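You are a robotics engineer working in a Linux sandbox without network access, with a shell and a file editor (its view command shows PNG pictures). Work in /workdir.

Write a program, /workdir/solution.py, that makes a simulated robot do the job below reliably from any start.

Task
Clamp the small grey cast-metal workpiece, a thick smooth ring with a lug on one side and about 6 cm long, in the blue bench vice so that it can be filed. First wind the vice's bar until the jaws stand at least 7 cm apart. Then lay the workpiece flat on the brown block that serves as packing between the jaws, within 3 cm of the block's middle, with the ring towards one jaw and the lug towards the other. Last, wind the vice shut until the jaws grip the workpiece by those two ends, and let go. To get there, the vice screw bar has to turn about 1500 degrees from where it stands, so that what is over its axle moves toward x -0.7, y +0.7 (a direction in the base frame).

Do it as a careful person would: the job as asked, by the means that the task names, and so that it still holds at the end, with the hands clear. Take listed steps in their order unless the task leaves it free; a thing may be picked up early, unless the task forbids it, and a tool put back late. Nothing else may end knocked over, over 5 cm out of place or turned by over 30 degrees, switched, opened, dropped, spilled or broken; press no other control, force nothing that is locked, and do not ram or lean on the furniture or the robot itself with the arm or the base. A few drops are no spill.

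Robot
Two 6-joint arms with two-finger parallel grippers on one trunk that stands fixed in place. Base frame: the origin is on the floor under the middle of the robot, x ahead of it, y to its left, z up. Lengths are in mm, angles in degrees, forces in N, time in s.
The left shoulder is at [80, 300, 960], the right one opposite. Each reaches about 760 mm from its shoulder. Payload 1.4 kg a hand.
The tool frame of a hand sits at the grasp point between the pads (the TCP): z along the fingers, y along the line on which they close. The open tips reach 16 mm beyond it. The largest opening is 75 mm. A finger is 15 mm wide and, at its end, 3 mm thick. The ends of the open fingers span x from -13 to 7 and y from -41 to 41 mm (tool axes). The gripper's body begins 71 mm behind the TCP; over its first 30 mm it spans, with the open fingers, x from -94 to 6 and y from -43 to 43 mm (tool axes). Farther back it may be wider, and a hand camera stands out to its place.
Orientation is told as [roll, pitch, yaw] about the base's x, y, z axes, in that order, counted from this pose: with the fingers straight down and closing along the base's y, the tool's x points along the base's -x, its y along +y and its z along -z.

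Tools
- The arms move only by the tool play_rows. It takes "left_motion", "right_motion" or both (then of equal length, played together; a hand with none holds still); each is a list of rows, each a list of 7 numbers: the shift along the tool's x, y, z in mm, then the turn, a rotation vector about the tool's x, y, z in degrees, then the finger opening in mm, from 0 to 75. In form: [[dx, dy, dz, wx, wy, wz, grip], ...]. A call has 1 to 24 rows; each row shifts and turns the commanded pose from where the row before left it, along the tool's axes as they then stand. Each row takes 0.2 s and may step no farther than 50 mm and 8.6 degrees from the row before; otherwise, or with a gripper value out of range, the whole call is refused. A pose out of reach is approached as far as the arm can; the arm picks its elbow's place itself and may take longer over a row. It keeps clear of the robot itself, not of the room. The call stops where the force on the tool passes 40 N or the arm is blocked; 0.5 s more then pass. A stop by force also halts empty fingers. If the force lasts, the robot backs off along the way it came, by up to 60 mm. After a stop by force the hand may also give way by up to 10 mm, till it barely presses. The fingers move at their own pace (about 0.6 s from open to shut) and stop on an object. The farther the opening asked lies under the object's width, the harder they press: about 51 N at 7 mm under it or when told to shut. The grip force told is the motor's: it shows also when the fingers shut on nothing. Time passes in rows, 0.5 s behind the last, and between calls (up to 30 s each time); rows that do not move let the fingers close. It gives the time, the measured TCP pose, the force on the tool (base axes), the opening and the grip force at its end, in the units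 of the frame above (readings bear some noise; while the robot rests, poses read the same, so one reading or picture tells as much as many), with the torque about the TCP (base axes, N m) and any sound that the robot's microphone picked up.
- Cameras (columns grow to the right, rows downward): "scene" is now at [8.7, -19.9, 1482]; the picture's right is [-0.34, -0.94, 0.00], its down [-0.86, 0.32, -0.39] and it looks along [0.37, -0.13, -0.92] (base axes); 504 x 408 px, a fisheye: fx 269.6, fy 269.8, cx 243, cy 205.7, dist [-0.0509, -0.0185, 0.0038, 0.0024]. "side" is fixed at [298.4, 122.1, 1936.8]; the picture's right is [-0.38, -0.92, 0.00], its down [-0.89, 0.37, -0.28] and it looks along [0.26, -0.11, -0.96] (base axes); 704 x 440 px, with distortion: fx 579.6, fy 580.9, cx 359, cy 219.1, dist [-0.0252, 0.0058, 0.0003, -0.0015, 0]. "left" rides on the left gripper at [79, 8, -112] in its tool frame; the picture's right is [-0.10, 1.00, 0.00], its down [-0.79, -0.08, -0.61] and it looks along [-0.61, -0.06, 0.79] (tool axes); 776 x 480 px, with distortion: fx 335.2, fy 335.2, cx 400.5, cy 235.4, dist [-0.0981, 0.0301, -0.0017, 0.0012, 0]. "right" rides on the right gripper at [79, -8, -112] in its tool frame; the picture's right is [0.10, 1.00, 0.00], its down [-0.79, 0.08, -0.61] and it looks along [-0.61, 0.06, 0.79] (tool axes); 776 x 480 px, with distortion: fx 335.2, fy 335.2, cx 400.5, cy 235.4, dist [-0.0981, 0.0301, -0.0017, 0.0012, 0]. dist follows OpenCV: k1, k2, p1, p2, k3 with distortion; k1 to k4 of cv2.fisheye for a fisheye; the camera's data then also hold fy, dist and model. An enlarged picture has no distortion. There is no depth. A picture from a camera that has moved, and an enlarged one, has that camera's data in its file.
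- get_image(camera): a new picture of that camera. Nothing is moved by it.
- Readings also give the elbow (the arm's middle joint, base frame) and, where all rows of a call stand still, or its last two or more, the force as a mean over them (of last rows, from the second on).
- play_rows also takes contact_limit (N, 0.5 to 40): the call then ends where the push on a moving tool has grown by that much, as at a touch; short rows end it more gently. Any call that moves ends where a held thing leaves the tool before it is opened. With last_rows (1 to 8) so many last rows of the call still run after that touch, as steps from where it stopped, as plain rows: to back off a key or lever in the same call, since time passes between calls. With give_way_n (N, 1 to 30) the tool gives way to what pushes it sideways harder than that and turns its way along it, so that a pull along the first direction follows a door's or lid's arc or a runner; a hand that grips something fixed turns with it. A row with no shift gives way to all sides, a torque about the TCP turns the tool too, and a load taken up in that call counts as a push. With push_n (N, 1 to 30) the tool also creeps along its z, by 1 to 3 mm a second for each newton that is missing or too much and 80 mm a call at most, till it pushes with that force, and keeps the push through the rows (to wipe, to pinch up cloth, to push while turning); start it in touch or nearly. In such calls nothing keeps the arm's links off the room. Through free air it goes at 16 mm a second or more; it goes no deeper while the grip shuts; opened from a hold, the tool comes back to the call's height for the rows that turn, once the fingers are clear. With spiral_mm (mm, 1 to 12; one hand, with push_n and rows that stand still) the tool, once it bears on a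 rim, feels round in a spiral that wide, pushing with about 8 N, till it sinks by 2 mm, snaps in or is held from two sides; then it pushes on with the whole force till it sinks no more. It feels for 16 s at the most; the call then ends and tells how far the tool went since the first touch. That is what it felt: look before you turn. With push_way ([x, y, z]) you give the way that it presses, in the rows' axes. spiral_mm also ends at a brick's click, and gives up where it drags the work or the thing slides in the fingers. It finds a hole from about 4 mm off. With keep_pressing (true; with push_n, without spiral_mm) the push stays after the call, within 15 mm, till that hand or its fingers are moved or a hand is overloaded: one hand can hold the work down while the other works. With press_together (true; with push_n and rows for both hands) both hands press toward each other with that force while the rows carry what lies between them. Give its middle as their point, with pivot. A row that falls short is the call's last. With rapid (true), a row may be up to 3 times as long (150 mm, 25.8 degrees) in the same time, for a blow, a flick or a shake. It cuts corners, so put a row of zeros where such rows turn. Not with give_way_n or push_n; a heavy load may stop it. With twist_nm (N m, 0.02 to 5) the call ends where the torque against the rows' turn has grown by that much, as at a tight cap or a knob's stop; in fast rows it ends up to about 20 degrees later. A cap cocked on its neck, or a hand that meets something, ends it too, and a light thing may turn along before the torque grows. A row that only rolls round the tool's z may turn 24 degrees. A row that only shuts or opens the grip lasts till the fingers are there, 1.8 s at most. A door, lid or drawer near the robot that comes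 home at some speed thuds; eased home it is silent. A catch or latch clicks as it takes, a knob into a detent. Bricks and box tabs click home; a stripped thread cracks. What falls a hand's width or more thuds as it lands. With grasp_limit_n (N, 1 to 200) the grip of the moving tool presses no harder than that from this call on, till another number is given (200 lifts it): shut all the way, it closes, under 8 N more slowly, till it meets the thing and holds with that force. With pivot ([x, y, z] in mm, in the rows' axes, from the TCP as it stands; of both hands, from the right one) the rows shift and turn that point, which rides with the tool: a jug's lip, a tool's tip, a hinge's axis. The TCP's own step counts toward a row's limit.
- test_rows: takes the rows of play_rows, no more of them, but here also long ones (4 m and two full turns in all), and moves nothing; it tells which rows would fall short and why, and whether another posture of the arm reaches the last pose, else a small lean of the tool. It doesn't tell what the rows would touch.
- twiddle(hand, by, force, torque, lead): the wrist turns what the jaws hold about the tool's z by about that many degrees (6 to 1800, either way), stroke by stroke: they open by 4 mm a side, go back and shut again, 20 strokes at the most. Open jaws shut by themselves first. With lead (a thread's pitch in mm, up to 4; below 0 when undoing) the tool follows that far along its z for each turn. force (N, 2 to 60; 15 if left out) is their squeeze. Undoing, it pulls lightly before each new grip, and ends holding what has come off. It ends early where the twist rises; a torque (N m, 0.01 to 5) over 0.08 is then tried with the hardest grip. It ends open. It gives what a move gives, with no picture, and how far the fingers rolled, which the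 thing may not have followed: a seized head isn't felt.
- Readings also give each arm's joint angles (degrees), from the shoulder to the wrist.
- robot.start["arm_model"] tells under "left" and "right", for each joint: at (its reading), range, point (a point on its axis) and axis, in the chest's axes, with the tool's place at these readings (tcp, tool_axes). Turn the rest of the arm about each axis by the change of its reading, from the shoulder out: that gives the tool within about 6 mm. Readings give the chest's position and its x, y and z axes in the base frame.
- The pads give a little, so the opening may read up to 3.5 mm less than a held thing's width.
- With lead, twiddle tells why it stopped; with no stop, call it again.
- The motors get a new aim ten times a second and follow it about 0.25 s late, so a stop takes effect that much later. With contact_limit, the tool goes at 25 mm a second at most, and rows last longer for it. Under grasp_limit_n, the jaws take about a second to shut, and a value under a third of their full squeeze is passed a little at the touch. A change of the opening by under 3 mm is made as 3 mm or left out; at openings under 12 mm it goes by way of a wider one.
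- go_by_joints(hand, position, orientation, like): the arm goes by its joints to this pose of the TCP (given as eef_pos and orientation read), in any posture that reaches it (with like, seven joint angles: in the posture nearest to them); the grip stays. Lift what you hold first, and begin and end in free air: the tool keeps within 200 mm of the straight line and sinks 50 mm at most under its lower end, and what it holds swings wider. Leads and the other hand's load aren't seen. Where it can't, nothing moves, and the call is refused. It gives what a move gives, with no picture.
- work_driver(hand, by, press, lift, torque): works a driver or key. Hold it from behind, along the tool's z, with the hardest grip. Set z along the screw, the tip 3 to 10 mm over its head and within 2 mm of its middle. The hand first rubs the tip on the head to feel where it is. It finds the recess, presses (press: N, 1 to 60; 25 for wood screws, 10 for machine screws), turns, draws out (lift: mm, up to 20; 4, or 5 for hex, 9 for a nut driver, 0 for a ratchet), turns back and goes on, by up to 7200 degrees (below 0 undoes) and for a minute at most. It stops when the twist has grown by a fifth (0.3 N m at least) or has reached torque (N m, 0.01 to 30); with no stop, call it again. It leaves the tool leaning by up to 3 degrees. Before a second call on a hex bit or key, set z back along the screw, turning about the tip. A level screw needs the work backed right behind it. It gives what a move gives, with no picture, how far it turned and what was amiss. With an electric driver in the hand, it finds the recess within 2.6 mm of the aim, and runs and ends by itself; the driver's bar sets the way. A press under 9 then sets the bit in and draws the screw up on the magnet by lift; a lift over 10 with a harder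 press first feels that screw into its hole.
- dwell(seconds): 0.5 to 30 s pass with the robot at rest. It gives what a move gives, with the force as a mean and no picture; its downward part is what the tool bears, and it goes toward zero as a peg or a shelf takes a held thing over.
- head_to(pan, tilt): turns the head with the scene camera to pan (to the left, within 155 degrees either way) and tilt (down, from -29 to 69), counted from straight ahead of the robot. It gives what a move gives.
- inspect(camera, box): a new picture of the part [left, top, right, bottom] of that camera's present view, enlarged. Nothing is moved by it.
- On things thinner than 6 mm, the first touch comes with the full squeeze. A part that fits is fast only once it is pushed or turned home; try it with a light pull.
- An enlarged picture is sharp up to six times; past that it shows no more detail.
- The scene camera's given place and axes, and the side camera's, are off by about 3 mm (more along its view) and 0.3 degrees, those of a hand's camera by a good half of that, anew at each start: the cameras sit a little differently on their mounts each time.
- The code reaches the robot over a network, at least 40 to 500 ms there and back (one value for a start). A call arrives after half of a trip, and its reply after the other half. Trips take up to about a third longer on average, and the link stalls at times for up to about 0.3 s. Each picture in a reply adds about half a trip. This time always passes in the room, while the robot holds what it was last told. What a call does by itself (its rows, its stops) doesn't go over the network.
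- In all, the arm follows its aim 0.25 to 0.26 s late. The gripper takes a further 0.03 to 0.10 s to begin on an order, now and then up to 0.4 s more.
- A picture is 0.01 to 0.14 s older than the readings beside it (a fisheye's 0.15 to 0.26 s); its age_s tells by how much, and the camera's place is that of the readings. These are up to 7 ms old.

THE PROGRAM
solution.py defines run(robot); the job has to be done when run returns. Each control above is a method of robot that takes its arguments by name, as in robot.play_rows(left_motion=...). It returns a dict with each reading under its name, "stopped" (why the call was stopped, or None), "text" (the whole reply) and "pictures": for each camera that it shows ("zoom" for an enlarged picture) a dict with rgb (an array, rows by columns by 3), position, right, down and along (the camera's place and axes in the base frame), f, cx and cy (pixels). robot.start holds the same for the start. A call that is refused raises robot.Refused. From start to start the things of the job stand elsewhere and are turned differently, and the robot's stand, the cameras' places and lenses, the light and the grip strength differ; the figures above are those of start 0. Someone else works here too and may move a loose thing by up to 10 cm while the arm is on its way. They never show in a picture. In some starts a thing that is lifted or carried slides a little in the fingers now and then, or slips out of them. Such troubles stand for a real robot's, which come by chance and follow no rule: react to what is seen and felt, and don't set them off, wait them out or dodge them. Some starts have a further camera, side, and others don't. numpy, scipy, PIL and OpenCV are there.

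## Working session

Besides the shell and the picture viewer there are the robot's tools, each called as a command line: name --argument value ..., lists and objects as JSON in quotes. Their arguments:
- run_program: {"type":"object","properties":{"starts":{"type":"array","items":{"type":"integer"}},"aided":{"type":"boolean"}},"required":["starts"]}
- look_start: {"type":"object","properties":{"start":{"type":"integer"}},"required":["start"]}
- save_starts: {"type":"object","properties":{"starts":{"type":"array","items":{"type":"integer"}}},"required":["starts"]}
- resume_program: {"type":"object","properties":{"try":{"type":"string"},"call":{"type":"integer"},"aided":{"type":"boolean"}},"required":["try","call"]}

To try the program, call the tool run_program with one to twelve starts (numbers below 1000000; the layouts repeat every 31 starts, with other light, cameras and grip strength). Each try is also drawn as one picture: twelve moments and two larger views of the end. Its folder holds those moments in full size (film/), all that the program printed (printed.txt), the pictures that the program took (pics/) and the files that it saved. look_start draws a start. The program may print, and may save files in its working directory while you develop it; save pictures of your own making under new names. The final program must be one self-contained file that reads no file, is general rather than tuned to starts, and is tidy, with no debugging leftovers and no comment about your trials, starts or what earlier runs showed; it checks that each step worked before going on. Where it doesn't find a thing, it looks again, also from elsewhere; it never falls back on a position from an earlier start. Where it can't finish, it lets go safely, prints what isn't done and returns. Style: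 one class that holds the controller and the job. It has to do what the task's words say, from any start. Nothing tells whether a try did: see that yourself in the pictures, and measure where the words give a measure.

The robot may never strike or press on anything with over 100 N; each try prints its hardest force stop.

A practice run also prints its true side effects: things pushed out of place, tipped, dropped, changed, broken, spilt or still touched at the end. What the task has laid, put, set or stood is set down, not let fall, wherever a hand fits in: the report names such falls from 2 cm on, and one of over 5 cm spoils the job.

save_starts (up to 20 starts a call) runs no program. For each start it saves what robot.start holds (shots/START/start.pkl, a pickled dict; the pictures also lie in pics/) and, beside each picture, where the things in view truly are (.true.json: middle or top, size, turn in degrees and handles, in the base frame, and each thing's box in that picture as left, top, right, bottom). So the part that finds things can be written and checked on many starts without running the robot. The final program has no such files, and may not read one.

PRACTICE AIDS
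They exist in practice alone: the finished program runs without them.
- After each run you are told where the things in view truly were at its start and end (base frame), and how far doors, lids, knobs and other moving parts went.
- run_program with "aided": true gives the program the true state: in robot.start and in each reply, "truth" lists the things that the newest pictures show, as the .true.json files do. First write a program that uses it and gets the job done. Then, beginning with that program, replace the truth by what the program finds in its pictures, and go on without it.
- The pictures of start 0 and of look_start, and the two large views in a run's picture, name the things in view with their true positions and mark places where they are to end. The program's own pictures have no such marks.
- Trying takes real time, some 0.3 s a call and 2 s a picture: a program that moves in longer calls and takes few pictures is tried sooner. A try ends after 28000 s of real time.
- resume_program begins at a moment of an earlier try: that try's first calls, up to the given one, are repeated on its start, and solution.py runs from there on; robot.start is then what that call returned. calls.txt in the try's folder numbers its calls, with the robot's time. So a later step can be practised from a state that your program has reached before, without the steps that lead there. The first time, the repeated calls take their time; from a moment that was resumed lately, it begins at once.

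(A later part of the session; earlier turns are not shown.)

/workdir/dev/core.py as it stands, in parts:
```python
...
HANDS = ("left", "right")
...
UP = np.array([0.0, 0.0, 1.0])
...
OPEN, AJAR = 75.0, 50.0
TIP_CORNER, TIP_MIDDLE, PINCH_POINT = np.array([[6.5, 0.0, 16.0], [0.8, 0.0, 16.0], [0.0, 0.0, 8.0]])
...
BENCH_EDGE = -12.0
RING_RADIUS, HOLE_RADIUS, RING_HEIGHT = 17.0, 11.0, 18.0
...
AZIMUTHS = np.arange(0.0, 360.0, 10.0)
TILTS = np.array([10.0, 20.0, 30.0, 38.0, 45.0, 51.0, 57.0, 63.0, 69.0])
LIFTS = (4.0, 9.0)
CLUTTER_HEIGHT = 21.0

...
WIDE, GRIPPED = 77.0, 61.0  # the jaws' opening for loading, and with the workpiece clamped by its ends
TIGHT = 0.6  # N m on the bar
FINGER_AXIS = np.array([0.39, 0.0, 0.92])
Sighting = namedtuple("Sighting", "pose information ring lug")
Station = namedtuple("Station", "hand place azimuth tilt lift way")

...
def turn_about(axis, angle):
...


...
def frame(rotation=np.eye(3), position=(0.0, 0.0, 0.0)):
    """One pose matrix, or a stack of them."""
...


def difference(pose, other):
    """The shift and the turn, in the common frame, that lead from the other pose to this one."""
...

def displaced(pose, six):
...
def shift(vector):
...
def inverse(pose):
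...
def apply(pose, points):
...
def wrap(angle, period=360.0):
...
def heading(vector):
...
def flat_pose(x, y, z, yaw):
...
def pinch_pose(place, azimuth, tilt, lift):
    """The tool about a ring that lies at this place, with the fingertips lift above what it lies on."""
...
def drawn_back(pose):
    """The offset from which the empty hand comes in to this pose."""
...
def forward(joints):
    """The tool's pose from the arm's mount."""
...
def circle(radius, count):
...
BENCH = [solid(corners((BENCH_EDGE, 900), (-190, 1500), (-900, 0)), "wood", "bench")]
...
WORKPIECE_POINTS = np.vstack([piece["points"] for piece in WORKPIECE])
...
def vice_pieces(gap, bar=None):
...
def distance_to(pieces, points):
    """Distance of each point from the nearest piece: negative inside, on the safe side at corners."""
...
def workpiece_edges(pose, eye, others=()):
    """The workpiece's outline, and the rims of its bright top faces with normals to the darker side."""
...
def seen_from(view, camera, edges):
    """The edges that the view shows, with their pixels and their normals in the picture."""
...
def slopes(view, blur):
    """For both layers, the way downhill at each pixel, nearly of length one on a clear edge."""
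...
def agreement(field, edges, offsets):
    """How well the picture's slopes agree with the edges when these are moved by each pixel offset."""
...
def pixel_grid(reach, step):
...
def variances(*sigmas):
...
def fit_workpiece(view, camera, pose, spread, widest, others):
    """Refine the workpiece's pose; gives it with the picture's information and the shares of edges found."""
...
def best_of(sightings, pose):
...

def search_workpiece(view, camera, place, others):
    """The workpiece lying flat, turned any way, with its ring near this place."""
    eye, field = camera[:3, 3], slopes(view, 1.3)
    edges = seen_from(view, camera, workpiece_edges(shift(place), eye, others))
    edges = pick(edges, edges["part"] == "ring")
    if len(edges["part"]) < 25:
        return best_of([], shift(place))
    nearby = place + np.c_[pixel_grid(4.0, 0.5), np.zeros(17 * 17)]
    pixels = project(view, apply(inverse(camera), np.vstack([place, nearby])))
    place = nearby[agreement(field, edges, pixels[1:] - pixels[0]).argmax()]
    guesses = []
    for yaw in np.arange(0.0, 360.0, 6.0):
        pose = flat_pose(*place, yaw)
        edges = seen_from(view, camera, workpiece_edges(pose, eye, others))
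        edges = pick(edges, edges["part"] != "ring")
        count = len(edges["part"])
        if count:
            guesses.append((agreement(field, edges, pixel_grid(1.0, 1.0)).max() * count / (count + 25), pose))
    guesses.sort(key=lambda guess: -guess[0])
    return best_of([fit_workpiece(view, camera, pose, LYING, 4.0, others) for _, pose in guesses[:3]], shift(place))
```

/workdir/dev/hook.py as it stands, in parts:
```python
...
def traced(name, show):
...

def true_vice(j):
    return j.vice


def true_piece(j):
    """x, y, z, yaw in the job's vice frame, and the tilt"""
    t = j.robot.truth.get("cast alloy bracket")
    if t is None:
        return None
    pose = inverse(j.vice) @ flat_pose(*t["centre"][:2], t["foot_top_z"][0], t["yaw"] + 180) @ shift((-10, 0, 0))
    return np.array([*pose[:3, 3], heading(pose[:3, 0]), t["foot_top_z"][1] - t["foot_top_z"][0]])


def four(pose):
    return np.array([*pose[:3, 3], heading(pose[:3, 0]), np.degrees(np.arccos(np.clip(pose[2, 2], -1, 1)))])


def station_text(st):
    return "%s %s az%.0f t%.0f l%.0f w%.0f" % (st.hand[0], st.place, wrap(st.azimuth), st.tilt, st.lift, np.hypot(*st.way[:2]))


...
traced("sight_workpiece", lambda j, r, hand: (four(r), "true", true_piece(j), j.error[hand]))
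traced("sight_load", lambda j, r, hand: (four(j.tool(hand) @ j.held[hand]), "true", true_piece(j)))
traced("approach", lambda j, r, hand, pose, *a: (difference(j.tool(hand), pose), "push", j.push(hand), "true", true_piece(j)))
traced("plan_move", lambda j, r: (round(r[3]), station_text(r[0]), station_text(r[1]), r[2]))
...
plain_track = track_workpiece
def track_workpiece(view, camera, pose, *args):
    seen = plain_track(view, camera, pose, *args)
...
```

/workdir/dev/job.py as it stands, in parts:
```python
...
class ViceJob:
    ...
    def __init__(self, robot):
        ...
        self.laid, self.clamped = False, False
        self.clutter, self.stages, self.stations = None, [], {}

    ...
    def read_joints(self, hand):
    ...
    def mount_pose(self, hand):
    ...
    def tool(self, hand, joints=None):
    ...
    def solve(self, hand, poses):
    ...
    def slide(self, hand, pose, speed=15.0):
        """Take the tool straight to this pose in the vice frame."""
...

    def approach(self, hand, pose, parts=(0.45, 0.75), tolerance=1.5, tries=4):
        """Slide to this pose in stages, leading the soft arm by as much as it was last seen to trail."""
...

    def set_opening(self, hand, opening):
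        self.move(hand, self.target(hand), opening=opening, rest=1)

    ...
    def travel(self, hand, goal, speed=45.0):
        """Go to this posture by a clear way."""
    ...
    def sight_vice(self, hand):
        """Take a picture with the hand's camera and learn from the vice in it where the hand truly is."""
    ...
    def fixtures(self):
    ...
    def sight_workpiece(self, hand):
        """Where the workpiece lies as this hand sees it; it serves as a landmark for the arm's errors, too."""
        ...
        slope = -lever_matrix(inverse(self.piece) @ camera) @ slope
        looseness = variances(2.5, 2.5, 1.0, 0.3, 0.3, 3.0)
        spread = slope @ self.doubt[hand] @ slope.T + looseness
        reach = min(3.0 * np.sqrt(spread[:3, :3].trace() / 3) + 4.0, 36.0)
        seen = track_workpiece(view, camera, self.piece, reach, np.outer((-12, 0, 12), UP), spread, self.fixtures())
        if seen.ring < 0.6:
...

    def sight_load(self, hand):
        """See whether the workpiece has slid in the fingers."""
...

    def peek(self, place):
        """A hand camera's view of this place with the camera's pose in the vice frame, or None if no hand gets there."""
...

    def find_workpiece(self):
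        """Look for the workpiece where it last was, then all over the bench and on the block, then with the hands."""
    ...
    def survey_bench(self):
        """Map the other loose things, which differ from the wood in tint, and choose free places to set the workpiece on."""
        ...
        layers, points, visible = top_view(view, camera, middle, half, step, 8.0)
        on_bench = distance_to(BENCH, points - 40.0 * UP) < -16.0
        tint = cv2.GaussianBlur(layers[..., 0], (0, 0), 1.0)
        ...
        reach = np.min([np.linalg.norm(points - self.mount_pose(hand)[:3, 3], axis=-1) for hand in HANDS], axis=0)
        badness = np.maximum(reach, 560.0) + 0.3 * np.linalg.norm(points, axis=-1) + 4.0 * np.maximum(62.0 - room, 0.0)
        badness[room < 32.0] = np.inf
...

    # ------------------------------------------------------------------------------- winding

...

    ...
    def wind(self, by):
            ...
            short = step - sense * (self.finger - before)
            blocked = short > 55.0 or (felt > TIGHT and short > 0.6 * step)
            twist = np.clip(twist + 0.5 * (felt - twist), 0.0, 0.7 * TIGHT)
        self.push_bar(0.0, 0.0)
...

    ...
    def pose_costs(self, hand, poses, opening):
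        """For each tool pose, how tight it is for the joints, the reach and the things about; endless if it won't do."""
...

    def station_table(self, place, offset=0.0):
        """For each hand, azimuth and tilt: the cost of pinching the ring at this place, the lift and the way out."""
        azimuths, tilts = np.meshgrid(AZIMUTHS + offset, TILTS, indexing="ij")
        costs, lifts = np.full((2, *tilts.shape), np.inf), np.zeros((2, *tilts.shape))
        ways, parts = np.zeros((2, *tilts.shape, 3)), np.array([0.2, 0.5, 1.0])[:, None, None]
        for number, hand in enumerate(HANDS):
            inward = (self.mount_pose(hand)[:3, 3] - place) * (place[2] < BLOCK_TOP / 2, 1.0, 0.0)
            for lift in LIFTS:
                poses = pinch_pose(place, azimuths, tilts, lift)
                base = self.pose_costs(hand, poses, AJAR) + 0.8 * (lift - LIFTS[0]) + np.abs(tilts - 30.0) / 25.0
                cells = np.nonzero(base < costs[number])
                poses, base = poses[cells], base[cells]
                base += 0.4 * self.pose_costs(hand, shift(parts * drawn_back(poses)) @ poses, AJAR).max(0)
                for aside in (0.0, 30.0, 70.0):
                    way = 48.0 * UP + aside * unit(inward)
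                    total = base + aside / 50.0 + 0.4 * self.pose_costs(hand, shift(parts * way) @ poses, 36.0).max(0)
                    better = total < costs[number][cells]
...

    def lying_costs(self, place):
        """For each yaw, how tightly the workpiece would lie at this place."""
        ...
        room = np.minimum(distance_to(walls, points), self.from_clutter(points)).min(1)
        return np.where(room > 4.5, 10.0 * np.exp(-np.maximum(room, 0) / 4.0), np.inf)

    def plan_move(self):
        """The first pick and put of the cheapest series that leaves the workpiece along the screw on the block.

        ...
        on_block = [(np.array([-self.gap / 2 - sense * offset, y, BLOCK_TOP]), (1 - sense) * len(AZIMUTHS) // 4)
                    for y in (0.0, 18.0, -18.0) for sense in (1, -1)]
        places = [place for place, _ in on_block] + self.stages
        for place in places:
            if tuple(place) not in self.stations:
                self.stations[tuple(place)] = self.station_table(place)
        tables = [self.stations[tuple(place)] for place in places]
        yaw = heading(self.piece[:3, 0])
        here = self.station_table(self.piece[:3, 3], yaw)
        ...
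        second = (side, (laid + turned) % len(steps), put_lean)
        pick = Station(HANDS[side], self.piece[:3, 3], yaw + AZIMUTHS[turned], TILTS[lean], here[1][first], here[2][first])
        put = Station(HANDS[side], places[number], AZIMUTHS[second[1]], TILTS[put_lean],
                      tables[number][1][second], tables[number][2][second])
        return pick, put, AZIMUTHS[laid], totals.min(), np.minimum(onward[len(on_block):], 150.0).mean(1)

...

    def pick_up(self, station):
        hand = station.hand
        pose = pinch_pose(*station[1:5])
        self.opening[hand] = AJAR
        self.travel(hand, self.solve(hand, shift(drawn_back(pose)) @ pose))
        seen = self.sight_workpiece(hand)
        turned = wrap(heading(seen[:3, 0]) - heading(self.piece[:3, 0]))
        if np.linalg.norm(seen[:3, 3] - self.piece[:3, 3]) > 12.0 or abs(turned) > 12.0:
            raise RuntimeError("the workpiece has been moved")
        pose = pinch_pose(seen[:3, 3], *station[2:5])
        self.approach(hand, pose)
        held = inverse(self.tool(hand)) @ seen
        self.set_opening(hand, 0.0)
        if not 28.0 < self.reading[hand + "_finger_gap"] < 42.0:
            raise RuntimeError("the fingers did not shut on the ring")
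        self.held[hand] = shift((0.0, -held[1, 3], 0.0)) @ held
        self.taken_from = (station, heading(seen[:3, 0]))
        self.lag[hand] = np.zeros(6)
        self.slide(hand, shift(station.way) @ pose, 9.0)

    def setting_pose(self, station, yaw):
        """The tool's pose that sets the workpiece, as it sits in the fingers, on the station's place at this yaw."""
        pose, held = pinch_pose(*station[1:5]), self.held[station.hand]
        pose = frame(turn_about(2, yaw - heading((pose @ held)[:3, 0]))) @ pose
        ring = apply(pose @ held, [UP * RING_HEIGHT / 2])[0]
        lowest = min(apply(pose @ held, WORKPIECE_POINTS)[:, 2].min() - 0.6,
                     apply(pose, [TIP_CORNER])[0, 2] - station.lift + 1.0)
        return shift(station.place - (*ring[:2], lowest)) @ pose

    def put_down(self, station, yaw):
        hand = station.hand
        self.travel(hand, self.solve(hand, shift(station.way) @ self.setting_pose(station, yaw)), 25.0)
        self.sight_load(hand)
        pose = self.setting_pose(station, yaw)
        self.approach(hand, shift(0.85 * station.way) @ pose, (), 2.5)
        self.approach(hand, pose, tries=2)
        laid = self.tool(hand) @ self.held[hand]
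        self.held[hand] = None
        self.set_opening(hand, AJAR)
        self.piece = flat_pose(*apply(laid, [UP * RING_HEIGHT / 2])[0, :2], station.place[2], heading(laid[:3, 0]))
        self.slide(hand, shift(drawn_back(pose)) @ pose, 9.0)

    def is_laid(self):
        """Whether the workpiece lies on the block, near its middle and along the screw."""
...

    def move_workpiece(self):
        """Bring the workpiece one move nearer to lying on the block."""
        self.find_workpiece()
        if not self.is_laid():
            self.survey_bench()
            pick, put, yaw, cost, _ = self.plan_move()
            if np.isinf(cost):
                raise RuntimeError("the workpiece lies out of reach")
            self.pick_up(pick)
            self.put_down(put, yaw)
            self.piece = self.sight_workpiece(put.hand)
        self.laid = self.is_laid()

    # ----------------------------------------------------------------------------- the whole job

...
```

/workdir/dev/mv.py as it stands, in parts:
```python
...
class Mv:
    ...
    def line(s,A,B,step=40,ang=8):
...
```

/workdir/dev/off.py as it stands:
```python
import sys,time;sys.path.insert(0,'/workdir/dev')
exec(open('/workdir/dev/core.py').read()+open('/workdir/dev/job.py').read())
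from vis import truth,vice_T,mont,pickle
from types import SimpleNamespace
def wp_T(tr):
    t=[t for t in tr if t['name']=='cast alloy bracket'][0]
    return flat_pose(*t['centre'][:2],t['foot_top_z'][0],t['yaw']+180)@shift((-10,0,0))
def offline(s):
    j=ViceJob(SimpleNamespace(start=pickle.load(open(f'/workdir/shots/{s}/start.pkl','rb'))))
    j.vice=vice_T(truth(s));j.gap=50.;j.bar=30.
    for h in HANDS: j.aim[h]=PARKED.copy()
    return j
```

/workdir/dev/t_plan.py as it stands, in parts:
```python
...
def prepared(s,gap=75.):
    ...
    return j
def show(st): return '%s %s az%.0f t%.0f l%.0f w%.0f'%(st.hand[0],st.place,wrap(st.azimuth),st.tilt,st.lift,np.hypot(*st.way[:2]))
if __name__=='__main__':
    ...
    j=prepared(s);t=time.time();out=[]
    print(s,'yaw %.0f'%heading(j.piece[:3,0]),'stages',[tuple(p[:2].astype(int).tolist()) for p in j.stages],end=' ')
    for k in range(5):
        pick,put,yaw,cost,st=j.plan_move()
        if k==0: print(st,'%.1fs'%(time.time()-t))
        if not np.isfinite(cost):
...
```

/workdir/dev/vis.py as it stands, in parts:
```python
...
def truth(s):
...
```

View /workdir/v/over.png

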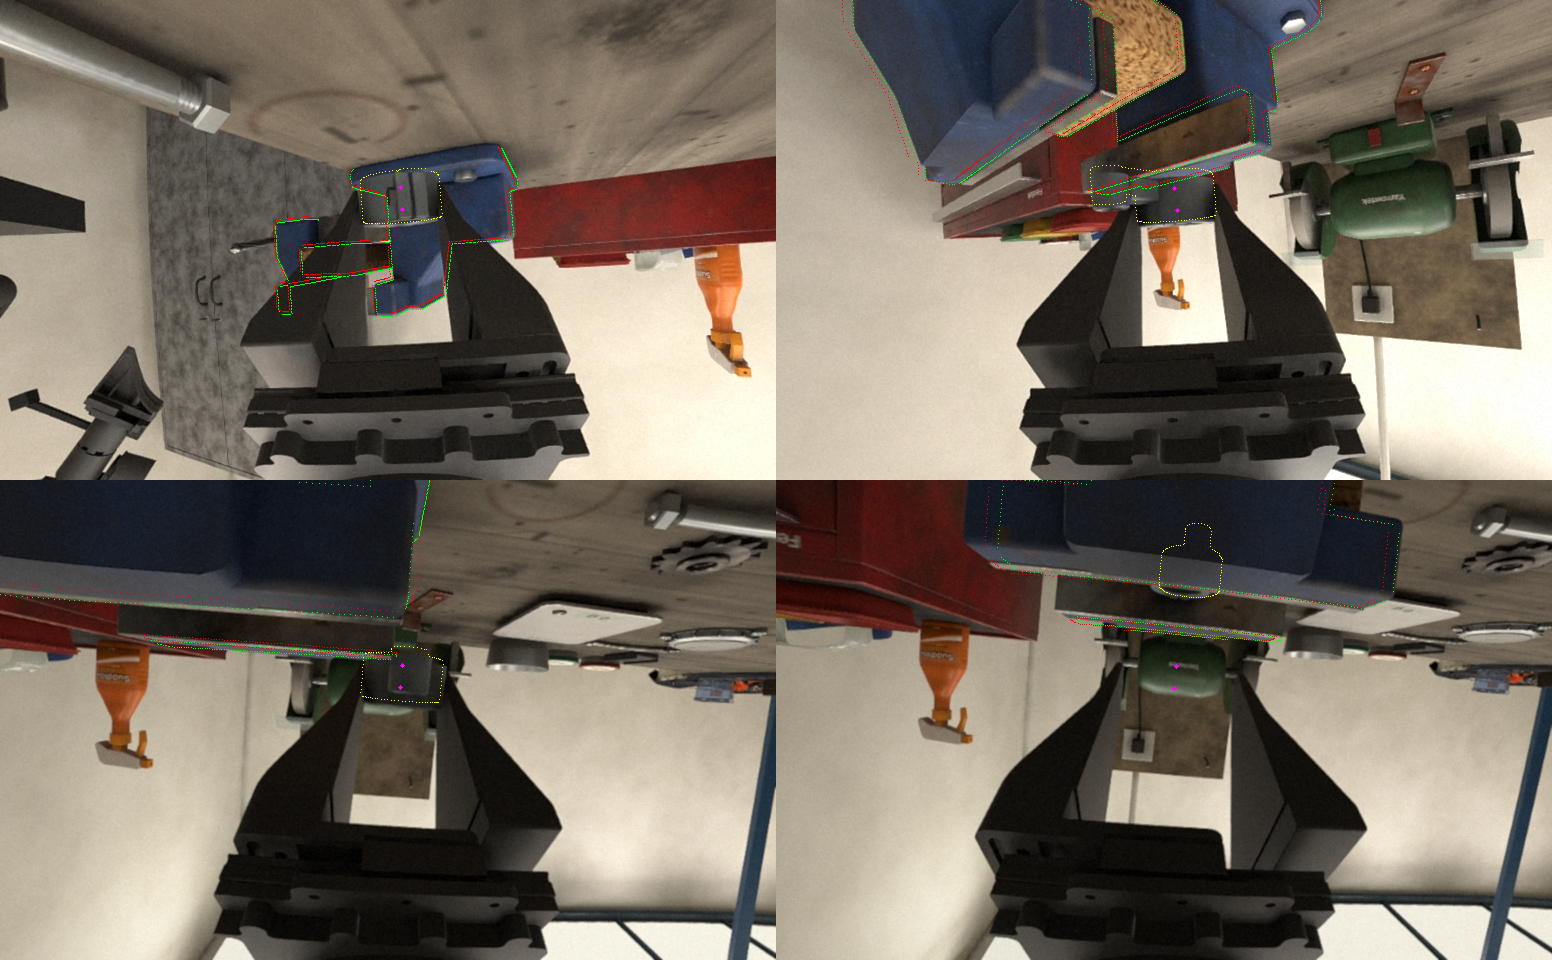

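```bash
cd /workdir && export OMP_NUM_THREADS=1 && cat > dev/ed.py <<'E'
class Ed:
    def __init__(s,p): s.p='/workdir/dev/'+p; s.t=open(s.p).read()
    def rep(s,a,b):
        assert s.t.count(a)==1,(s.t.count(a),a); s.t=s.t.replace(a,b); return s
    def between(s,a,b,new):
        i=s.t.index(a); k=s.t.index(b,i) if b else len(s.t); s.t=s.t[:i]+new+s.t[k:]; return s
    def save(s): open(s.p,'w').write(s.t)
E
cd dev && python3 - <<'E'
from ed import Ed
j=Ed('job.py')
j.between("    def approach(self","    def set_opening",'''    def approach(self, hand, pose, parts=(0.45, 0.75), tolerance=2.0, tries=4):
        """Slide to this pose in stages, leading the soft arm by as much as it last trailed; gives the miss in mm."""
        start, goal = self.tool(hand), self.tool(hand, self.solve(hand, pose))
        for number, part in enumerate([*parts] + [1.0] * tries):
            self.lag[hand] = difference(forward(self.aim[hand]), forward(self.read_joints(hand)))
            self.wish[hand] = self.read_joints(hand)
            self.slide(hand, displaced(start, part * difference(pose, start)), 9.0)
            miss = np.linalg.norm(difference(goal, self.tool(hand)) * (1, 1, 1, 2, 2, 2))
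            if number >= len(parts) and not tolerance < miss < BLOCKED:
                break
        return miss

    def raised(self, hand, poses, height):
        """These poses swung up by the shoulder alone, which is never out of reach."""
        joints = self.solve(hand, poses)
        angle = np.degrees(height / np.linalg.norm(forward(joints)[..., :3, 3], axis=-1))
        return self.tool(hand, joints - np.multiply.outer(angle, np.eye(6)[1]))

''')
j.between("    def sight_load(self","    def peek(",'')
j.rep('''        seen = track_workpiece(view, camera, self.piece, reach, np.outer((-12, 0, 12), UP), spread, self.fixtures())''',
'''        seen = track_workpiece(view, camera, self.piece, reach, spread, self.fixtures())''')
j.rep("looseness = variances(2.5, 2.5, 1.0, 0.3, 0.3, 3.0)","looseness = variances(2.5, 2.5, 1.0, 0.3, 0.3, 1.5)")
j.between("    def station_table(","    def lying_costs",'''    def station_table(self, place, offset=0.0):
        """For each hand, azimuth and tilt: the cost of pinching the ring at this place, and the fingertips' lift."""
        azimuths, tilts = np.meshgrid(AZIMUTHS + offset, TILTS, indexing="ij")
        costs = np.full((len(LIFTS), len(HANDS), *tilts.shape), np.inf)
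        parts = np.array([0.2, 0.5, 1.0])[:, None]
        for (level, lift), (side, hand) in itertools.product(enumerate(LIFTS), enumerate(HANDS)):
            poses = pinch_pose(place, azimuths, tilts, lift)
            cost = self.pose_costs(hand, poses, AJAR) + 0.8 * (lift - LIFTS[0]) + np.abs(tilts - 30.0) / 25.0
            cells = np.isfinite(cost)
            poses = poses[cells]
            cost[cells] += 0.4 * self.pose_costs(hand, shift(parts[..., None] * drawn_back(poses)) @ poses, AJAR).max(0)
            cost[cells] += 0.4 * self.pose_costs(hand, self.raised(hand, poses, parts * CARRY), 36.0).max(0)
            costs[level, side] = cost
        return costs.min(0), np.array(LIFTS)[costs.argmin(0)]

''')
j.rep("for y in (0.0, 18.0, -18.0)","for y in (0.0, 14.0, -14.0)")
j.rep("here[1][first], here[2][first])","here[1][first])")
j.rep('''        put = Station(HANDS[side], places[number], AZIMUTHS[second[1]], TILTS[put_lean],
                      tables[number][1][second], tables[number][2][second])''','''        put = Station(HANDS[side], places[number], AZIMUTHS[second[1]], TILTS[put_lean], tables[number][1][second])''')
j.between("    def pick_up(self","    def is_laid",'''    def pick_up(self, station):
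        hand = station.hand
        pose = pinch_pose(*station[1:])
        self.opening[hand] = AJAR
        self.travel(hand, self.solve(hand, shift(drawn_back(pose)) @ pose))
        seen = self.sight_workpiece(hand)
        if np.linalg.norm(seen[:3, 3] - self.piece[:3, 3]) > 12.0:
            raise RuntimeError("the workpiece has been moved")
        pose = pinch_pose(seen[:3, 3], *station[2:])
        if self.approach(hand, pose) > BLOCKED:
            raise RuntimeError("the fingers did not get round the ring")
        held = inverse(self.tool(hand)) @ seen
        self.set_opening(hand, 0.0)
        if not 28.0 < self.reading[hand + "_finger_gap"] < 42.0:
            self.set_opening(hand, AJAR)
            raise RuntimeError("the fingers did not shut on the ring")
        self.held[hand] = shift((0.0, -held[1, 3], 0.0)) @ held
        self.taken_from = (station, heading(seen[:3, 0]))
        self.lag[hand] = np.zeros(6)
        self.slide(hand, self.raised(hand, pose, CARRY), 9.0)

    def setting_pose(self, station, yaw):
        """The tool's pose that sets the workpiece, as it sits in the fingers, on the station's place at this yaw."""
        pose, held = pinch_pose(*station[1:]), self.held[station.hand]
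        pose = frame(turn_about(2, yaw - heading((pose @ held)[:3, 0]))) @ pose
        ring = apply(pose @ held, [UP * RING_HEIGHT / 2])[0]
        lowest = min(apply(pose @ held, WORKPIECE_POINTS)[:, 2].min() - 0.6,
                     apply(pose, [TIP_CORNER])[0, 2] - station.lift + 1.0)
        return shift(station.place - (*ring[:2], lowest)) @ pose

    def put_down(self, station, yaw):
        hand, pose = station.hand, self.setting_pose(station, yaw)
        self.travel(hand, self.solve(hand, self.raised(hand, pose, CARRY)), 25.0)
        self.sight_vice(hand)
        if self.reading[hand + "_finger_gap"] < 20.0:
            raise RuntimeError("the workpiece has slipped out of the fingers")
        self.approach(hand, self.raised(hand, pose, 0.85 * CARRY), (), 3.0, 3)
        if self.approach(hand, pose, (0.35, 0.65), tries=1) > 16.0 and station is not self.taken_from[0]:
            self.slide(hand, self.raised(hand, pose, CARRY))
            raise RuntimeError("the workpiece did not go down onto its place")
        laid = self.tool(hand) @ self.held[hand]
        self.held[hand] = None
        self.set_opening(hand, AJAR)
        self.piece = flat_pose(*apply(laid, [UP * RING_HEIGHT / 2])[0, :2], station.place[2], heading(laid[:3, 0]))
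        self.slide(hand, shift(drawn_back(pose)) @ pose, 9.0)

''')
j.between("    def move_workpiece(self","    # ----------------------------------------------------------------------------- the whole",'''    def move_workpiece(self):
        """Bring the workpiece one move nearer to lying on the block."""
        self.find_workpiece()
        self.laid = self.is_laid()
        if not self.laid:
            self.survey_bench()
            pick, put, yaw, cost, _ = self.plan_move()
            if np.isinf(cost):
                raise RuntimeError("the workpiece lies out of reach")
            self.pick_up(pick)
            self.put_down(put, yaw)

''')
j.rep('''            blocked = short > 55.0 or (felt > TIGHT and short > 0.6 * step)
            twist = np.clip(twist + 0.5 * (felt - twist), 0.0, 0.7 * TIGHT)''','''            blocked = short > 55.0 or (twist == MOST_TWIST and short > 0.7 * step)
            twist = np.clip(twist + 0.5 * (felt - twist), 0.0, MOST_TWIST)''')
j.save()
c=Ed('core.py')
c.rep("TIGHT = 0.6  # N m on the bar","MOST_TWIST = 0.42  # N m that the hand leans on the bar with, before it also trails")
c.rep('"hand place azimuth tilt lift way"','"hand place azimuth tilt lift"')
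c.rep("CLUTTER_HEIGHT = 21.0","CARRY, BLOCKED, CLUTTER_HEIGHT = 50.0, 9.0, 21.0")
c.between("def track_workpiece","def search_workpiece",'''def track_workpiece(view, camera, pose, reach, spread, others):
    """The workpiece within reach mm of this pose across the line of sight."""
    edges = seen_from(view, camera, workpiece_edges(pose, camera[:3, 3], others))
    if len(edges["part"]) < 25:
        return best_of([], pose)
    pixel_size = apply(inverse(camera), [pose[:3, 3]])[0, 2] / view["f"]
    blur = max(1.3, 0.7 / pixel_size)
    offsets = pixel_grid(reach / pixel_size, blur)
    offset = offsets[agreement(slopes(view, blur), edges, offsets).argmax()]
    return fit_workpiece(view, camera, shift(camera[:3, :2] @ offset * pixel_size) @ pose, spread, 4 * blur, others)


''')
c.save()
h=Ed('hook.py')
h.between("def true_vice","def four",'''def true_vice(j):
    b = j.robot.truth["vice screw bar"]
    a = -np.array(b["axis"])
    return flat_pose(*(np.array(b["pivot"]) + (58 + b["now"] / 60) * a)[:2], 868, heading(a))


def true_piece(j):
    """x, y, z, yaw in the true vice frame, and the height"""
    t = j.robot.truth.get("cast alloy bracket")
    if t is None or "vice screw bar" not in j.robot.truth:
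        return None
    pose = inverse(true_vice(j)) @ flat_pose(*t["centre"][:2], t["foot_top_z"][0], t["yaw"] + 180) @ shift((-10, 0, 0))
    return np.array([*pose[:3, 3], heading(pose[:3, 0]), t["foot_top_z"][1] - t["foot_top_z"][0], t["tilt"]])


''')
h.rep('''"%s %s az%.0f t%.0f l%.0f w%.0f" % (st.hand[0], st.place, wrap(st.azimuth), st.tilt, st.lift, np.hypot(*st.way[:2]))''','''"%s %s az%.0f t%.0f l%.0f" % (st.hand[0], st.place, wrap(st.azimuth), st.tilt, st.lift)''')
h.between('traced("sight_load"','traced("approach"','')
h.save()
t=Ed('t_plan.py')
t.rep("l%.0f w%.0f'%(st.hand[0],st.place,wrap(st.azimuth),st.tilt,st.lift,np.hypot(*st.way[:2]))","l%.0f'%(st.hand[0],st.place,wrap(st.azimuth),st.tilt,st.lift)").rep("gap=75.","gap=77.").save()
E
timeout 550 python3 t_plan.py | cut -c1-130
```

```text
0 yaw -86 stages [(66, 150), (96, 152), (74, 178), (104, 180)] [43. 44. 42. 43.] 0.3s
    49: l [168. 100.   0.] az-66 t51 l4 -> l [104. 180.   0.] az-110 t51 l4 yaw 230.0
    33: l [104. 180.   0.] az10 t51 l4 -> l [-28.  14.  92.] az-40 t51 l9 yaw 180.0
1 yaw -74 stages [(66, 174), (60, 144), (88, 154), (90, 192)] [26. 29. 29. 27.] 0.3s
    23: l [ 27. 142.   0.] az-74 t45 l4 -> l [-48.  14.  92.] az0 t45 l4 yaw 0.0
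2 yaw 125 stages [(66, 150), (96, 152), (126, 150), (74, 178)] [47. 45. 91. 48.] 0.3s
    56: r [165.  80.   0.] az105 t51 l4 -> r [ 66. 150.   0.] az120 t57 l9 yaw 140.0
    24: l [ 66. 150.   0.] az-10 t51 l4 -> l [-28.   0.  92.] az30 t38 l4 yaw 180.0
3 yaw -13 stages [(66, 174), (84, 150), (90, 192), (56, 142)] [32. 41. 33. 34.] 0.3s
    38: r [ 55. 121.   0.] az-23 t57 l4 -> r [-48.   0.  92.] az-10 t45 l9 yaw 0.0
4 yaw -132 stages [(66, 174), (60, 144), (88, 154), (90, 192)] [35. 38. 45. 36.] 0.3s
    none
    27: l [ 66. 174.   0.] az18 t51 l4 -> l [-28.   0.  92.] az-30 t51 l9 yaw 180.0
5 yaw -118 stages [(66, 174), (60, 144), (88, 154), (90, 192)] [102. 103. 109. 106.] 0.2s
    none
    58: l [ 66. 174.   0.] az12 t63 l4 -> l [ 66. 174.   0.] az-40 t63 l4 yaw 190.0
    32: l [ 66. 174.   0.] az0 t57 l4 -> l [-28.  14.  92.] az-10 t57 l9 yaw 180.0
6 yaw -92 stages [(66, 174), (60, 144), (88, 154), (90, 192)] [45. 50. 59. 47.] 0.3s
    61: l [ 35. 180.   0.] az-62 t51 l4 -> l [ 66. 174.   0.] az0 t51 l4 yaw 330.0
    44: l [ 66. 174.   0.] az-40 t57 l4 -> l [ 60. 144.   0.] az-10 t57 l4 yaw 0.0
    28: r [ 60. 144.   0.] az0 t57 l4 -> r [-48.   0.  92.] az0 t45 l4 yaw 0.0
7 yaw 11 stages [(66, 150), (96, 152), (74, 178), (104, 180)] [43. 44. 42. 43.] 0.3s
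    68: l [148.  83.   0.] az-29 t51 l4 -> l [ 74. 178.   0.] az10 t51 l4 yaw 50.0
    45: l [ 74. 178.   0.] az-120 t51 l4 -> l [ 66. 150.   0.] az0 t51 l4 yaw 170.0
    29: r [ 66. 150.   0.] az-10 t69 l4 -> r [-28.   0.  92.] az0 t57 l9 yaw 180.0
8 yaw -91 stages [(66, 174), (60, 144), (88, 154), (90, 192)] [35. 38. 45. 36.] 0.3s
    59: l [106. 199.   0.] az-41 t51 l4 -> l [ 66. 174.   0.] az10 t51 l4 yaw 320.0
    31: l [ 66. 174.   0.] az-40 t51 l4 -> l [-48.  14.  92.] az0 t51 l9 yaw 0.0
9 yaw -147 stages [(66, 174), (60, 144), (88, 154), (90, 192)] [35. 38. 45. 36.] 0.3s
    25: l [ 70. 154.   0.] az3 t51 l4 -> l [-28.   0.  92.] az-30 t51 l9 yaw 180.0
10 yaw -173 stages [(66, 174), (60, 144), (88, 154), (90, 192)] [45. 50. 60. 47.] 0.3s
    27: r [ 61. 193.   0.] az7 t63 l4 -> r [-28.   0.  92.] az0 t51 l4 yaw 180.0
11 yaw 22 stages [(66, 174), (60, 144), (88, 154), (90, 192)] [35. 38. 45. 36.] 0.3s
    47: l [ 64. 147.   0.] az-8 t51 l4 -> l [ 66. 174.   0.] az-30 t51 l4 yaw 0.0
    31: l [ 66. 174.   0.] az0 t51 l4 -> l [-48.  14.  92.] az0 t51 l9 yaw 0.0
12 yaw -154 stages [(66, 150), (74, 178), (96, 152), (96, 198)] [32. 30. 41. 32.] 0.3s
    22: r [ 76. 147.   0.] az6 t45 l4 -> r [-28.   0.  92.] az-20 t38 l4 yaw 180.0
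13 yaw -121 stages [(66, 150), (96, 152), (74, 178), (126, 150)] [18. 18. 17. 19.] 0.4s
    17: l [139. 185.   0.] az39 t30 l4 -> l [-28.   0.  92.] az-20 t30 l4 yaw 180.0
14 yaw 124 stages [(66, 174), (60, 144), (88, 154), (90, 192)] [26. 29. 29. 27.] 0.3s
    35: l [141. 162.   0.] az-26 t51 l4 -> l [ 66. 174.   0.] az10 t51 l4 yaw 160.0
    19: l [ 66. 174.   0.] az-30 t51 l4 -> l [-28.   0.  92.] az-10 t51 l4 yaw 180.0
15 yaw -128 stages [(66, 150), (96, 152), (74, 178), (126, 150)] [18. 19. 17. 19.] 0.4s
    25: l [176. 136.   0.] az12 t38 l4 -> l [-28.   0.  92.] az-40 t38 l4 yaw 180.0
16 yaw 91 stages [(66, 150), (74, 178), (96, 152), (96, 198)] [52. 41. 65. 47.] 0.3s
    70: l [118. 233.   0.] az-39 t57 l9 -> l [ 66. 150.   0.] az0 t63 l4 yaw 130.0
    30: r [ 66. 150.   0.] az-10 t57 l4 -> r [-28.   0.  92.] az40 t45 l4 yaw 180.0
17 yaw 128 stages [(108, 236), (66, 174), (98, 202), (136, 244)] [64. 65. 65. 65.] 0.2s
    none
    53: l [108. 236.   0.] az-72 t45 l4 -> l [ 66. 174.   0.] az-30 t45 l4 yaw 170.0
    38: r [ 66. 174.   0.] az-10 t69 l4 -> r [-28.  14.  92.] az0 t63 l9 yaw 180.0
18 yaw 2 stages [(66, 174), (60, 144), (88, 154), (90, 192)] [102. 103. 109. 106.] 0.2s
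    169: l [ 94. 201.   0.] az2 t63 l4 -> l [ 66. 174.   0.] az-40 t63 l4 yaw 320.0
    152: l [ 66. 174.   0.] az10 t63 l4 -> l [-28.  14.  92.] az-10 t57 l9 yaw 300.0
    113: r [-28.  14.  92.] az-10 t51 l4 -> r [-48. -14.  92.] az10 t45 l9 yaw 320.0
    76: r [-48. -14.  92.] az-10 t45 l9 -> r [-48. -14.  92.] az10 t45 l9 yaw 340.0
    38: r [-48. -14.  92.] az-10 t45 l9 -> r [-48.   0.  92.] az10 t45 l9 yaw 0.0
19 yaw 161 stages [(66, 150), (96, 152), (74, 178), (126, 150)] [18. 19. 17. 19.] 0.4s
    17: l [205. 164.   0.] az-39 t30 l4 -> l [-28.   0.  92.] az-20 t30 l4 yaw 180.0
20 yaw -115 stages [(66, 150), (74, 178), (96, 152), (96, 198)] [52. 41. 65. 47.] 0.3s
    80: l [ 41. 130.   0.] az-65 t57 l9 -> l [ 74. 178.   0.] az10 t63 l4 yaw 320.0
    41: l [ 74. 178.   0.] az-40 t63 l4 -> l [ 66. 150.   0.] az0 t63 l4 yaw 0.0
    24: r [ 66. 150.   0.] az0 t57 l4 -> r [-48.   0.  92.] az0 t45 l4 yaw 0.0
21 yaw -101 stages [(66, 174), (84, 150), (90, 192), (56, 142)] [32. 41. 33. 34.] 0.3s
    none
    55: l [ 66. 174.   0.] az-61 t45 l4 -> l [ 66. 174.   0.] az0 t45 l4 yaw 320.0
    37: l [ 66. 174.   0.] az-50 t45 l4 -> l [ 66. 174.   0.] az0 t45 l4 yaw 10.0
    21: r [ 66. 174.   0.] az10 t51 l4 -> r [-48.   0.  92.] az0 t38 l4 yaw 0.0
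22 yaw 141 stages [(66, 174), (84, 150), (90, 192), (56, 142)] [32. 41. 33. 34.] 0.3s
    22: l [ 87. 129.   0.] az-49 t51 l4 -> l [-28.  14.  92.] az-10 t51 l4 yaw 180.0
23 yaw 25 stages [(66, 150), (74, 178), (96, 152), (96, 198)] [36. 29. 45. 30.] 0.3s
    none
    28: l [ 74. 178.   0.] az15 t45 l4 -> l [-48.   0.  92.] az-10 t45 l9 yaw 0.0
24 yaw -157 stages [(108, 236), (66, 174), (98, 202), (136, 244)] [64. 65. 65. 65.] 0.2s
    60: l [113. 131.   0.] az-17 t63 l4 -> l [ 66. 174.   0.] az-40 t63 l4 yaw 180.0
    39: r [ 66. 174.   0.] az0 t69 l4 -> r [-28.  14.  92.] az0 t63 l9 yaw 180.0
25 yaw -24 stages [(66, 174), (60, 144), (88, 154), (90, 192)] [35. 38. 45. 36.] 0.3s
    42: l [143. 218.   0.] az-24 t57 l9 -> l [-48.  14.  92.] az0 t51 l9 yaw 0.0
26 yaw -20 stages [(66, 174), (60, 144), (88, 154), (90, 192)] [45. 50. 59. 47.] 0.3s
    47: l [114. 249.   0.] az-30 t51 l4 -> l [ 60. 144.   0.] az-10 t51 l4 yaw 0.0
    28: r [ 60. 144.   0.] az0 t57 l4 -> r [-48.   0.  92.] az0 t45 l4 yaw 0.0
27 yaw -143 stages [(66, 174), (60, 144), (88, 154), (90, 192)] [150. 150. 150. 150.] 0.2s
    none
    none
28 yaw 45 stages [(66, 150), (96, 152), (126, 150), (74, 178)] [47. 45. 91. 48.] 0.3s
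    121: r [145. 132.   0.] az85 t51 l4 -> r [126. 150.   0.] az100 t57 l9 yaw 60.0
    90: r [126. 150.   0.] az90 t51 l9 -> r [-48. -14.  92.] az140 t45 l4 yaw 110.0
    54: l [-48. -14.  92.] az-20 t30 l4 -> l [-28. -14.  92.] az10 t38 l4 yaw 140.0
    18: l [-28. -14.  92.] az-20 t38 l4 -> l [-28.   0.  92.] az20 t38 l4 yaw 180.0
29 yaw -8 stages [(66, 174), (60, 144), (88, 154), (90, 192)] [35. 38. 45. 36.] 0.2s
    44: l [156. 248.   0.] az-8 t57 l9 -> l [-48.  14.  92.] az0 t51 l9 yaw 0.0
30 yaw 87 stages [(66, 150), (74, 178), (96, 152), (96, 198)] [52. 41. 65. 47.] 0.3s
    62: l [ 76. 133.   0.] az-43 t63 l9 -> l [ 66. 150.   0.] az0 t63 l4 yaw 130.0
    30: r [ 66. 150.   0.] az-10 t57 l4 -> r [-28.   0.  92.] az40 t45 l4 yaw 180.0
```

```bash
cd /workdir/dev && export OMP_NUM_THREADS=1 && cat > t_geo.py <<'E'
from t_plan import *
for s in [4,5,17,21,23,27,18,28,24,25,29,16]:
    j=offline(s);P=inverse(j.vice)@wp_T(truth(s));out=[]
    for h in HANDS:
        m=j.mount_pose(h)[:3,3];d=P[:3,3]-m
        out.append('%s mount %s r %.0f az %.0f block %.0f'%(h[0],m[:2],np.hypot(*d[:2]),heading(d),np.hypot(*(m[:2]+(38,0)))))
    print(s,'piece',P[:2,3],'yaw %.0f'%heading(P[:3,0]),'|',' | '.join(out))
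j=prepared(27)
c,step,D=j.clutter
img=np.clip(D*4,0,255).astype(np.uint8);img=cv2.cvtColor(img,cv2.COLOR_GRAY2BGR)
pts=np.stack([*np.meshgrid(c[0]+step*np.arange(len(D)),c[1]+step*np.arange(len(D))),np.full(D.shape,8.)],-1)
img[distance_to(vice_pieces(77.),pts)<0]=(255,0,0);img[distance_to(BENCH,pts-40*UP)>0]//=2
for s in range(31):
    P=inverse(offline(s).vice)@wp_T(truth(s));a,b=((apply(P,[(0,0,0),(41,0,0)])[:,:2]-c)/step).astype(int).tolist()
    col=(0,0,255) if s in(4,5,17,21,23,27) else (0,160,0)
    cv2.circle(img,a,8,col,1);cv2.line(img,a,b,col,1)
cv2.imwrite('../v/a.png',cv2.resize(img[60:330,90:330][::-1],None,fx=3,fy=3))
E
python3 t_geo.py
```

```text
4 piece [216. 163.] yaw -132 | l mount [-537.  370.] r 781 az -15 block 621 | r mount [-537. -230.] r 849 az 28 block 550
5 piece [176. 209.] yaw -118 | l mount [-587.  370.] r 779 az -12 block 662 | r mount [-587. -230.] r 880 az 30 block 595
17 piece [193. 127.] yaw 128 | l mount [-242.  689.] r 711 az -52 block 719 | r mount [-666.  265.] r 870 az -9 block 682
21 piece [172. 219.] yaw -101 | l mount [-487.  420.] r 689 az -17 block 615 | r mount [-487. -180.] r 770 az 31 block 484
23 piece [ 99. 103.] yaw 25 | l mount [-537.  320.] r 672 az -19 block 593 | r mount [-537. -280.] r 742 az 31 block 572
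27 piece [ 56. 151.] yaw -143 | l mount [-587.  420.] r 697 az -23 block 691 | r mount [-587. -180.] r 723 az 27 block 578
18 piece [ 94. 201.] yaw 2 | l mount [-587.  370.] r 702 az -14 block 662 | r mount [-587. -230.] r 806 az 32 block 595
28 piece [145. 132.] yaw 45 | l mount [-567.  -26.] r 728 az 12 block 529 | r mount [-142. -450.] r 648 az 64 block 462
24 piece [113. 131.] yaw -157 | l mount [-242.  689.] r 662 az -58 block 719 | r mount [-666.  265.] r 791 az -10 block 682
25 piece [143. 218.] yaw -24 | l mount [-537.  370.] r 697 az -13 block 621 | r mount [-537. -230.] r 814 az 33 block 549
29 piece [156. 248.] yaw -8 | l mount [-537.  370.] r 704 az -10 block 621 | r mount [-537. -230.] r 842 az 35 block 549
16 piece [118. 233.] yaw 91 | l mount [-537.  470.] r 697 az -20 block 685 | r mount [-537. -130.] r 749 az 29 block 516
```

View /workdir/v/a.png

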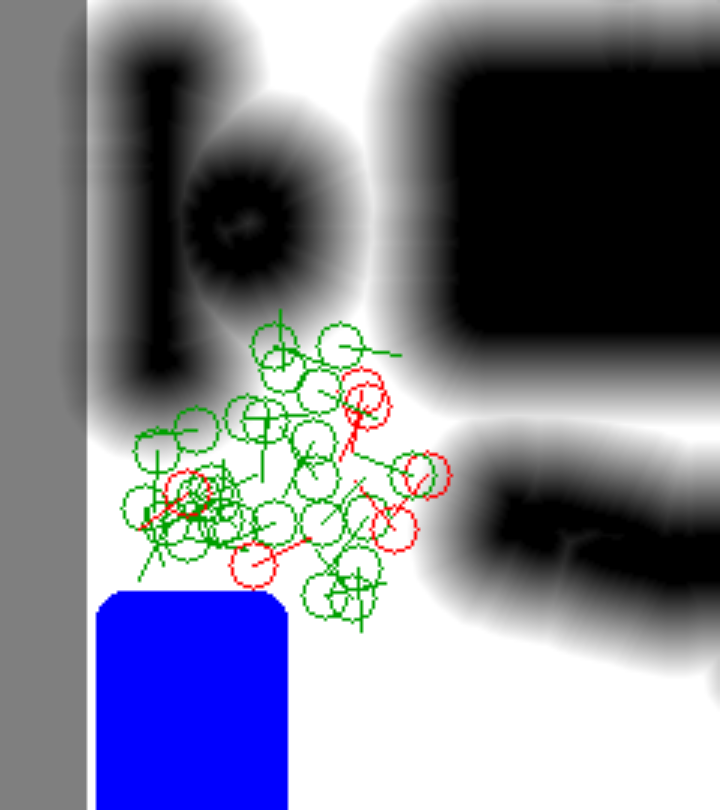

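```bash
cd /workdir/dev && export OMP_NUM_THREADS=1 && python3 - <<'E'
from ed import Ed
j=Ed('job.py')
j.rep("on_bench = distance_to(BENCH, points - 40.0 * UP) < -16.0","on_bench = distance_to(BENCH, points - 40.0 * UP) < -6.0")
j.between("        badness = np.maximum(reach, 560.0)","    # ------------------------------------------------------------------------------- winding",'''        badness = np.maximum(reach, 560.0) + 0.3 * np.linalg.norm(points, axis=-1) + np.maximum(62.0 - room, 0.0)
        badness[room < 28.0] = np.inf
        self.stages = []
        while len(self.stages) < 16 and np.isfinite(badness.min()):
            self.stages.append(points.reshape(-1, 3)[badness.argmin()] * (1.0, 1.0, 0.0))
            badness[np.linalg.norm(points - self.stages[-1], axis=-1) < 24.0] = np.inf

''')
j.rep("self.clutter, self.stages, self.stations = None, [], {}","self.clutter, self.stages = None, []")
j.between("        for place in places:\n            if tuple(place)","        yaw = heading(self.piece","        tables = [self.station_table(place) for place in places]\n")
j.rep("        return np.where(room > 4.5, 10.0 * np.exp(-np.maximum(room, 0) / 4.0), np.inf)",
'''        brink = 0.0 if place[2] else 0.2 * max(BENCH_EDGE + 70.0 - place[0], 0.0)
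        return np.where(room > 4.5, brink + 10.0 * np.exp(-np.maximum(room, 0) / 4.0), np.inf)''')
j.save()
t=Ed('t_plan.py')
t.rep("'stages',[tuple(p[:2].astype(int).tolist()) for p in j.stages],","").rep("print(st,'%.1fs'","print('best stage',j.stages[st.argmin()],st.min().round(),'%.1fs'").save()
E
timeout 550 python3 t_plan.py | cut -c1-130 | awk '/^[0-9]/{printf "\n%s ", $0; next} {printf "|%s %s->%s%s%s", $1,$2,$(NF-8),$(NF-7),$(NF-6)}' ; python3 t_plan.py 18 27 28 5
```

```text
0 yaw -86 best stage [ 40. 166.   0.] 39.0 0.7s |49: l->[92.194.|33: l->l[-28.14.
1 yaw -74 best stage [ 38. 188.   0.] 25.0 0.8s |23: l->l[-48.14.
2 yaw 125 best stage [ 22. 180.   0.] 31.0 0.6s |52: r->[90.128.|29: l->l[-28.0.
3 yaw -13 best stage [ 24. 202.   0.] 28.0 0.7s |37: l->[56.170.|21: r->r[-48.0.
4 yaw -132 best stage [ 36. 190.   0.] 32.0 0.6s 18 yaw 2 best stage [ 32. 178.   0.] 67.0 0.5s
    110: l [ 94. 201.   0.] az2 t63 l4 -> l [ 54. 172.   0.] az-50 t63 l4 yaw 310.0
    91: l [ 54. 172.   0.] az0 t57 l4 -> l [ 26. 200.   0.] az-60 t57 l4 yaw 250.0
    56: l [ 26. 200.   0.] az20 t57 l4 -> l [ 54. 172.   0.] az-40 t57 l4 yaw 190.0
    31: l [ 54. 172.   0.] az0 t57 l4 -> l [-28.  14.  92.] az-10 t57 l9 yaw 180.0
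27 yaw -143 best stage [ 22. 172.   0.] 51.0 0.4s
    50: l [ 56. 151.   0.] az-3 t63 l4 -> l [ 22. 172.   0.] az-30 t63 l4 yaw 190.0
    24: r [ 22. 172.   0.] az10 t63 l4 -> r [-28.   0.  92.] az0 t51 l4 yaw 180.0
28 yaw 45 best stage [ 22. 180.   0.] 31.0 0.5s
    80: r [145. 132.   0.] az95 t51 l4 -> r [110. 140.   0.] az100 t51 l4 yaw 50.0
    54: l [110. 140.   0.] az0 t57 l4 -> l [ 22. 180.   0.] az-30 t57 l4 yaw 20.0
    19: l [ 22. 180.   0.] az20 t45 l4 -> l [-48.   0.  92.] az0 t38 l4 yaw 0.0
5 yaw -118 best stage [ 32. 178.   0.] 67.0 0.5s
    none
    55: l [ 32. 178.   0.] az12 t57 l4 -> l [ 54. 172.   0.] az-40 t57 l4 yaw 190.0
    31: l [ 54. 172.   0.] az0 t57 l4 -> l [-28.  14.  92.] az-10 t57 l9 yaw 180.0awk: cmd. line:1: (FILENAME=- FNR=13) fatal: attempt to access field -7
```

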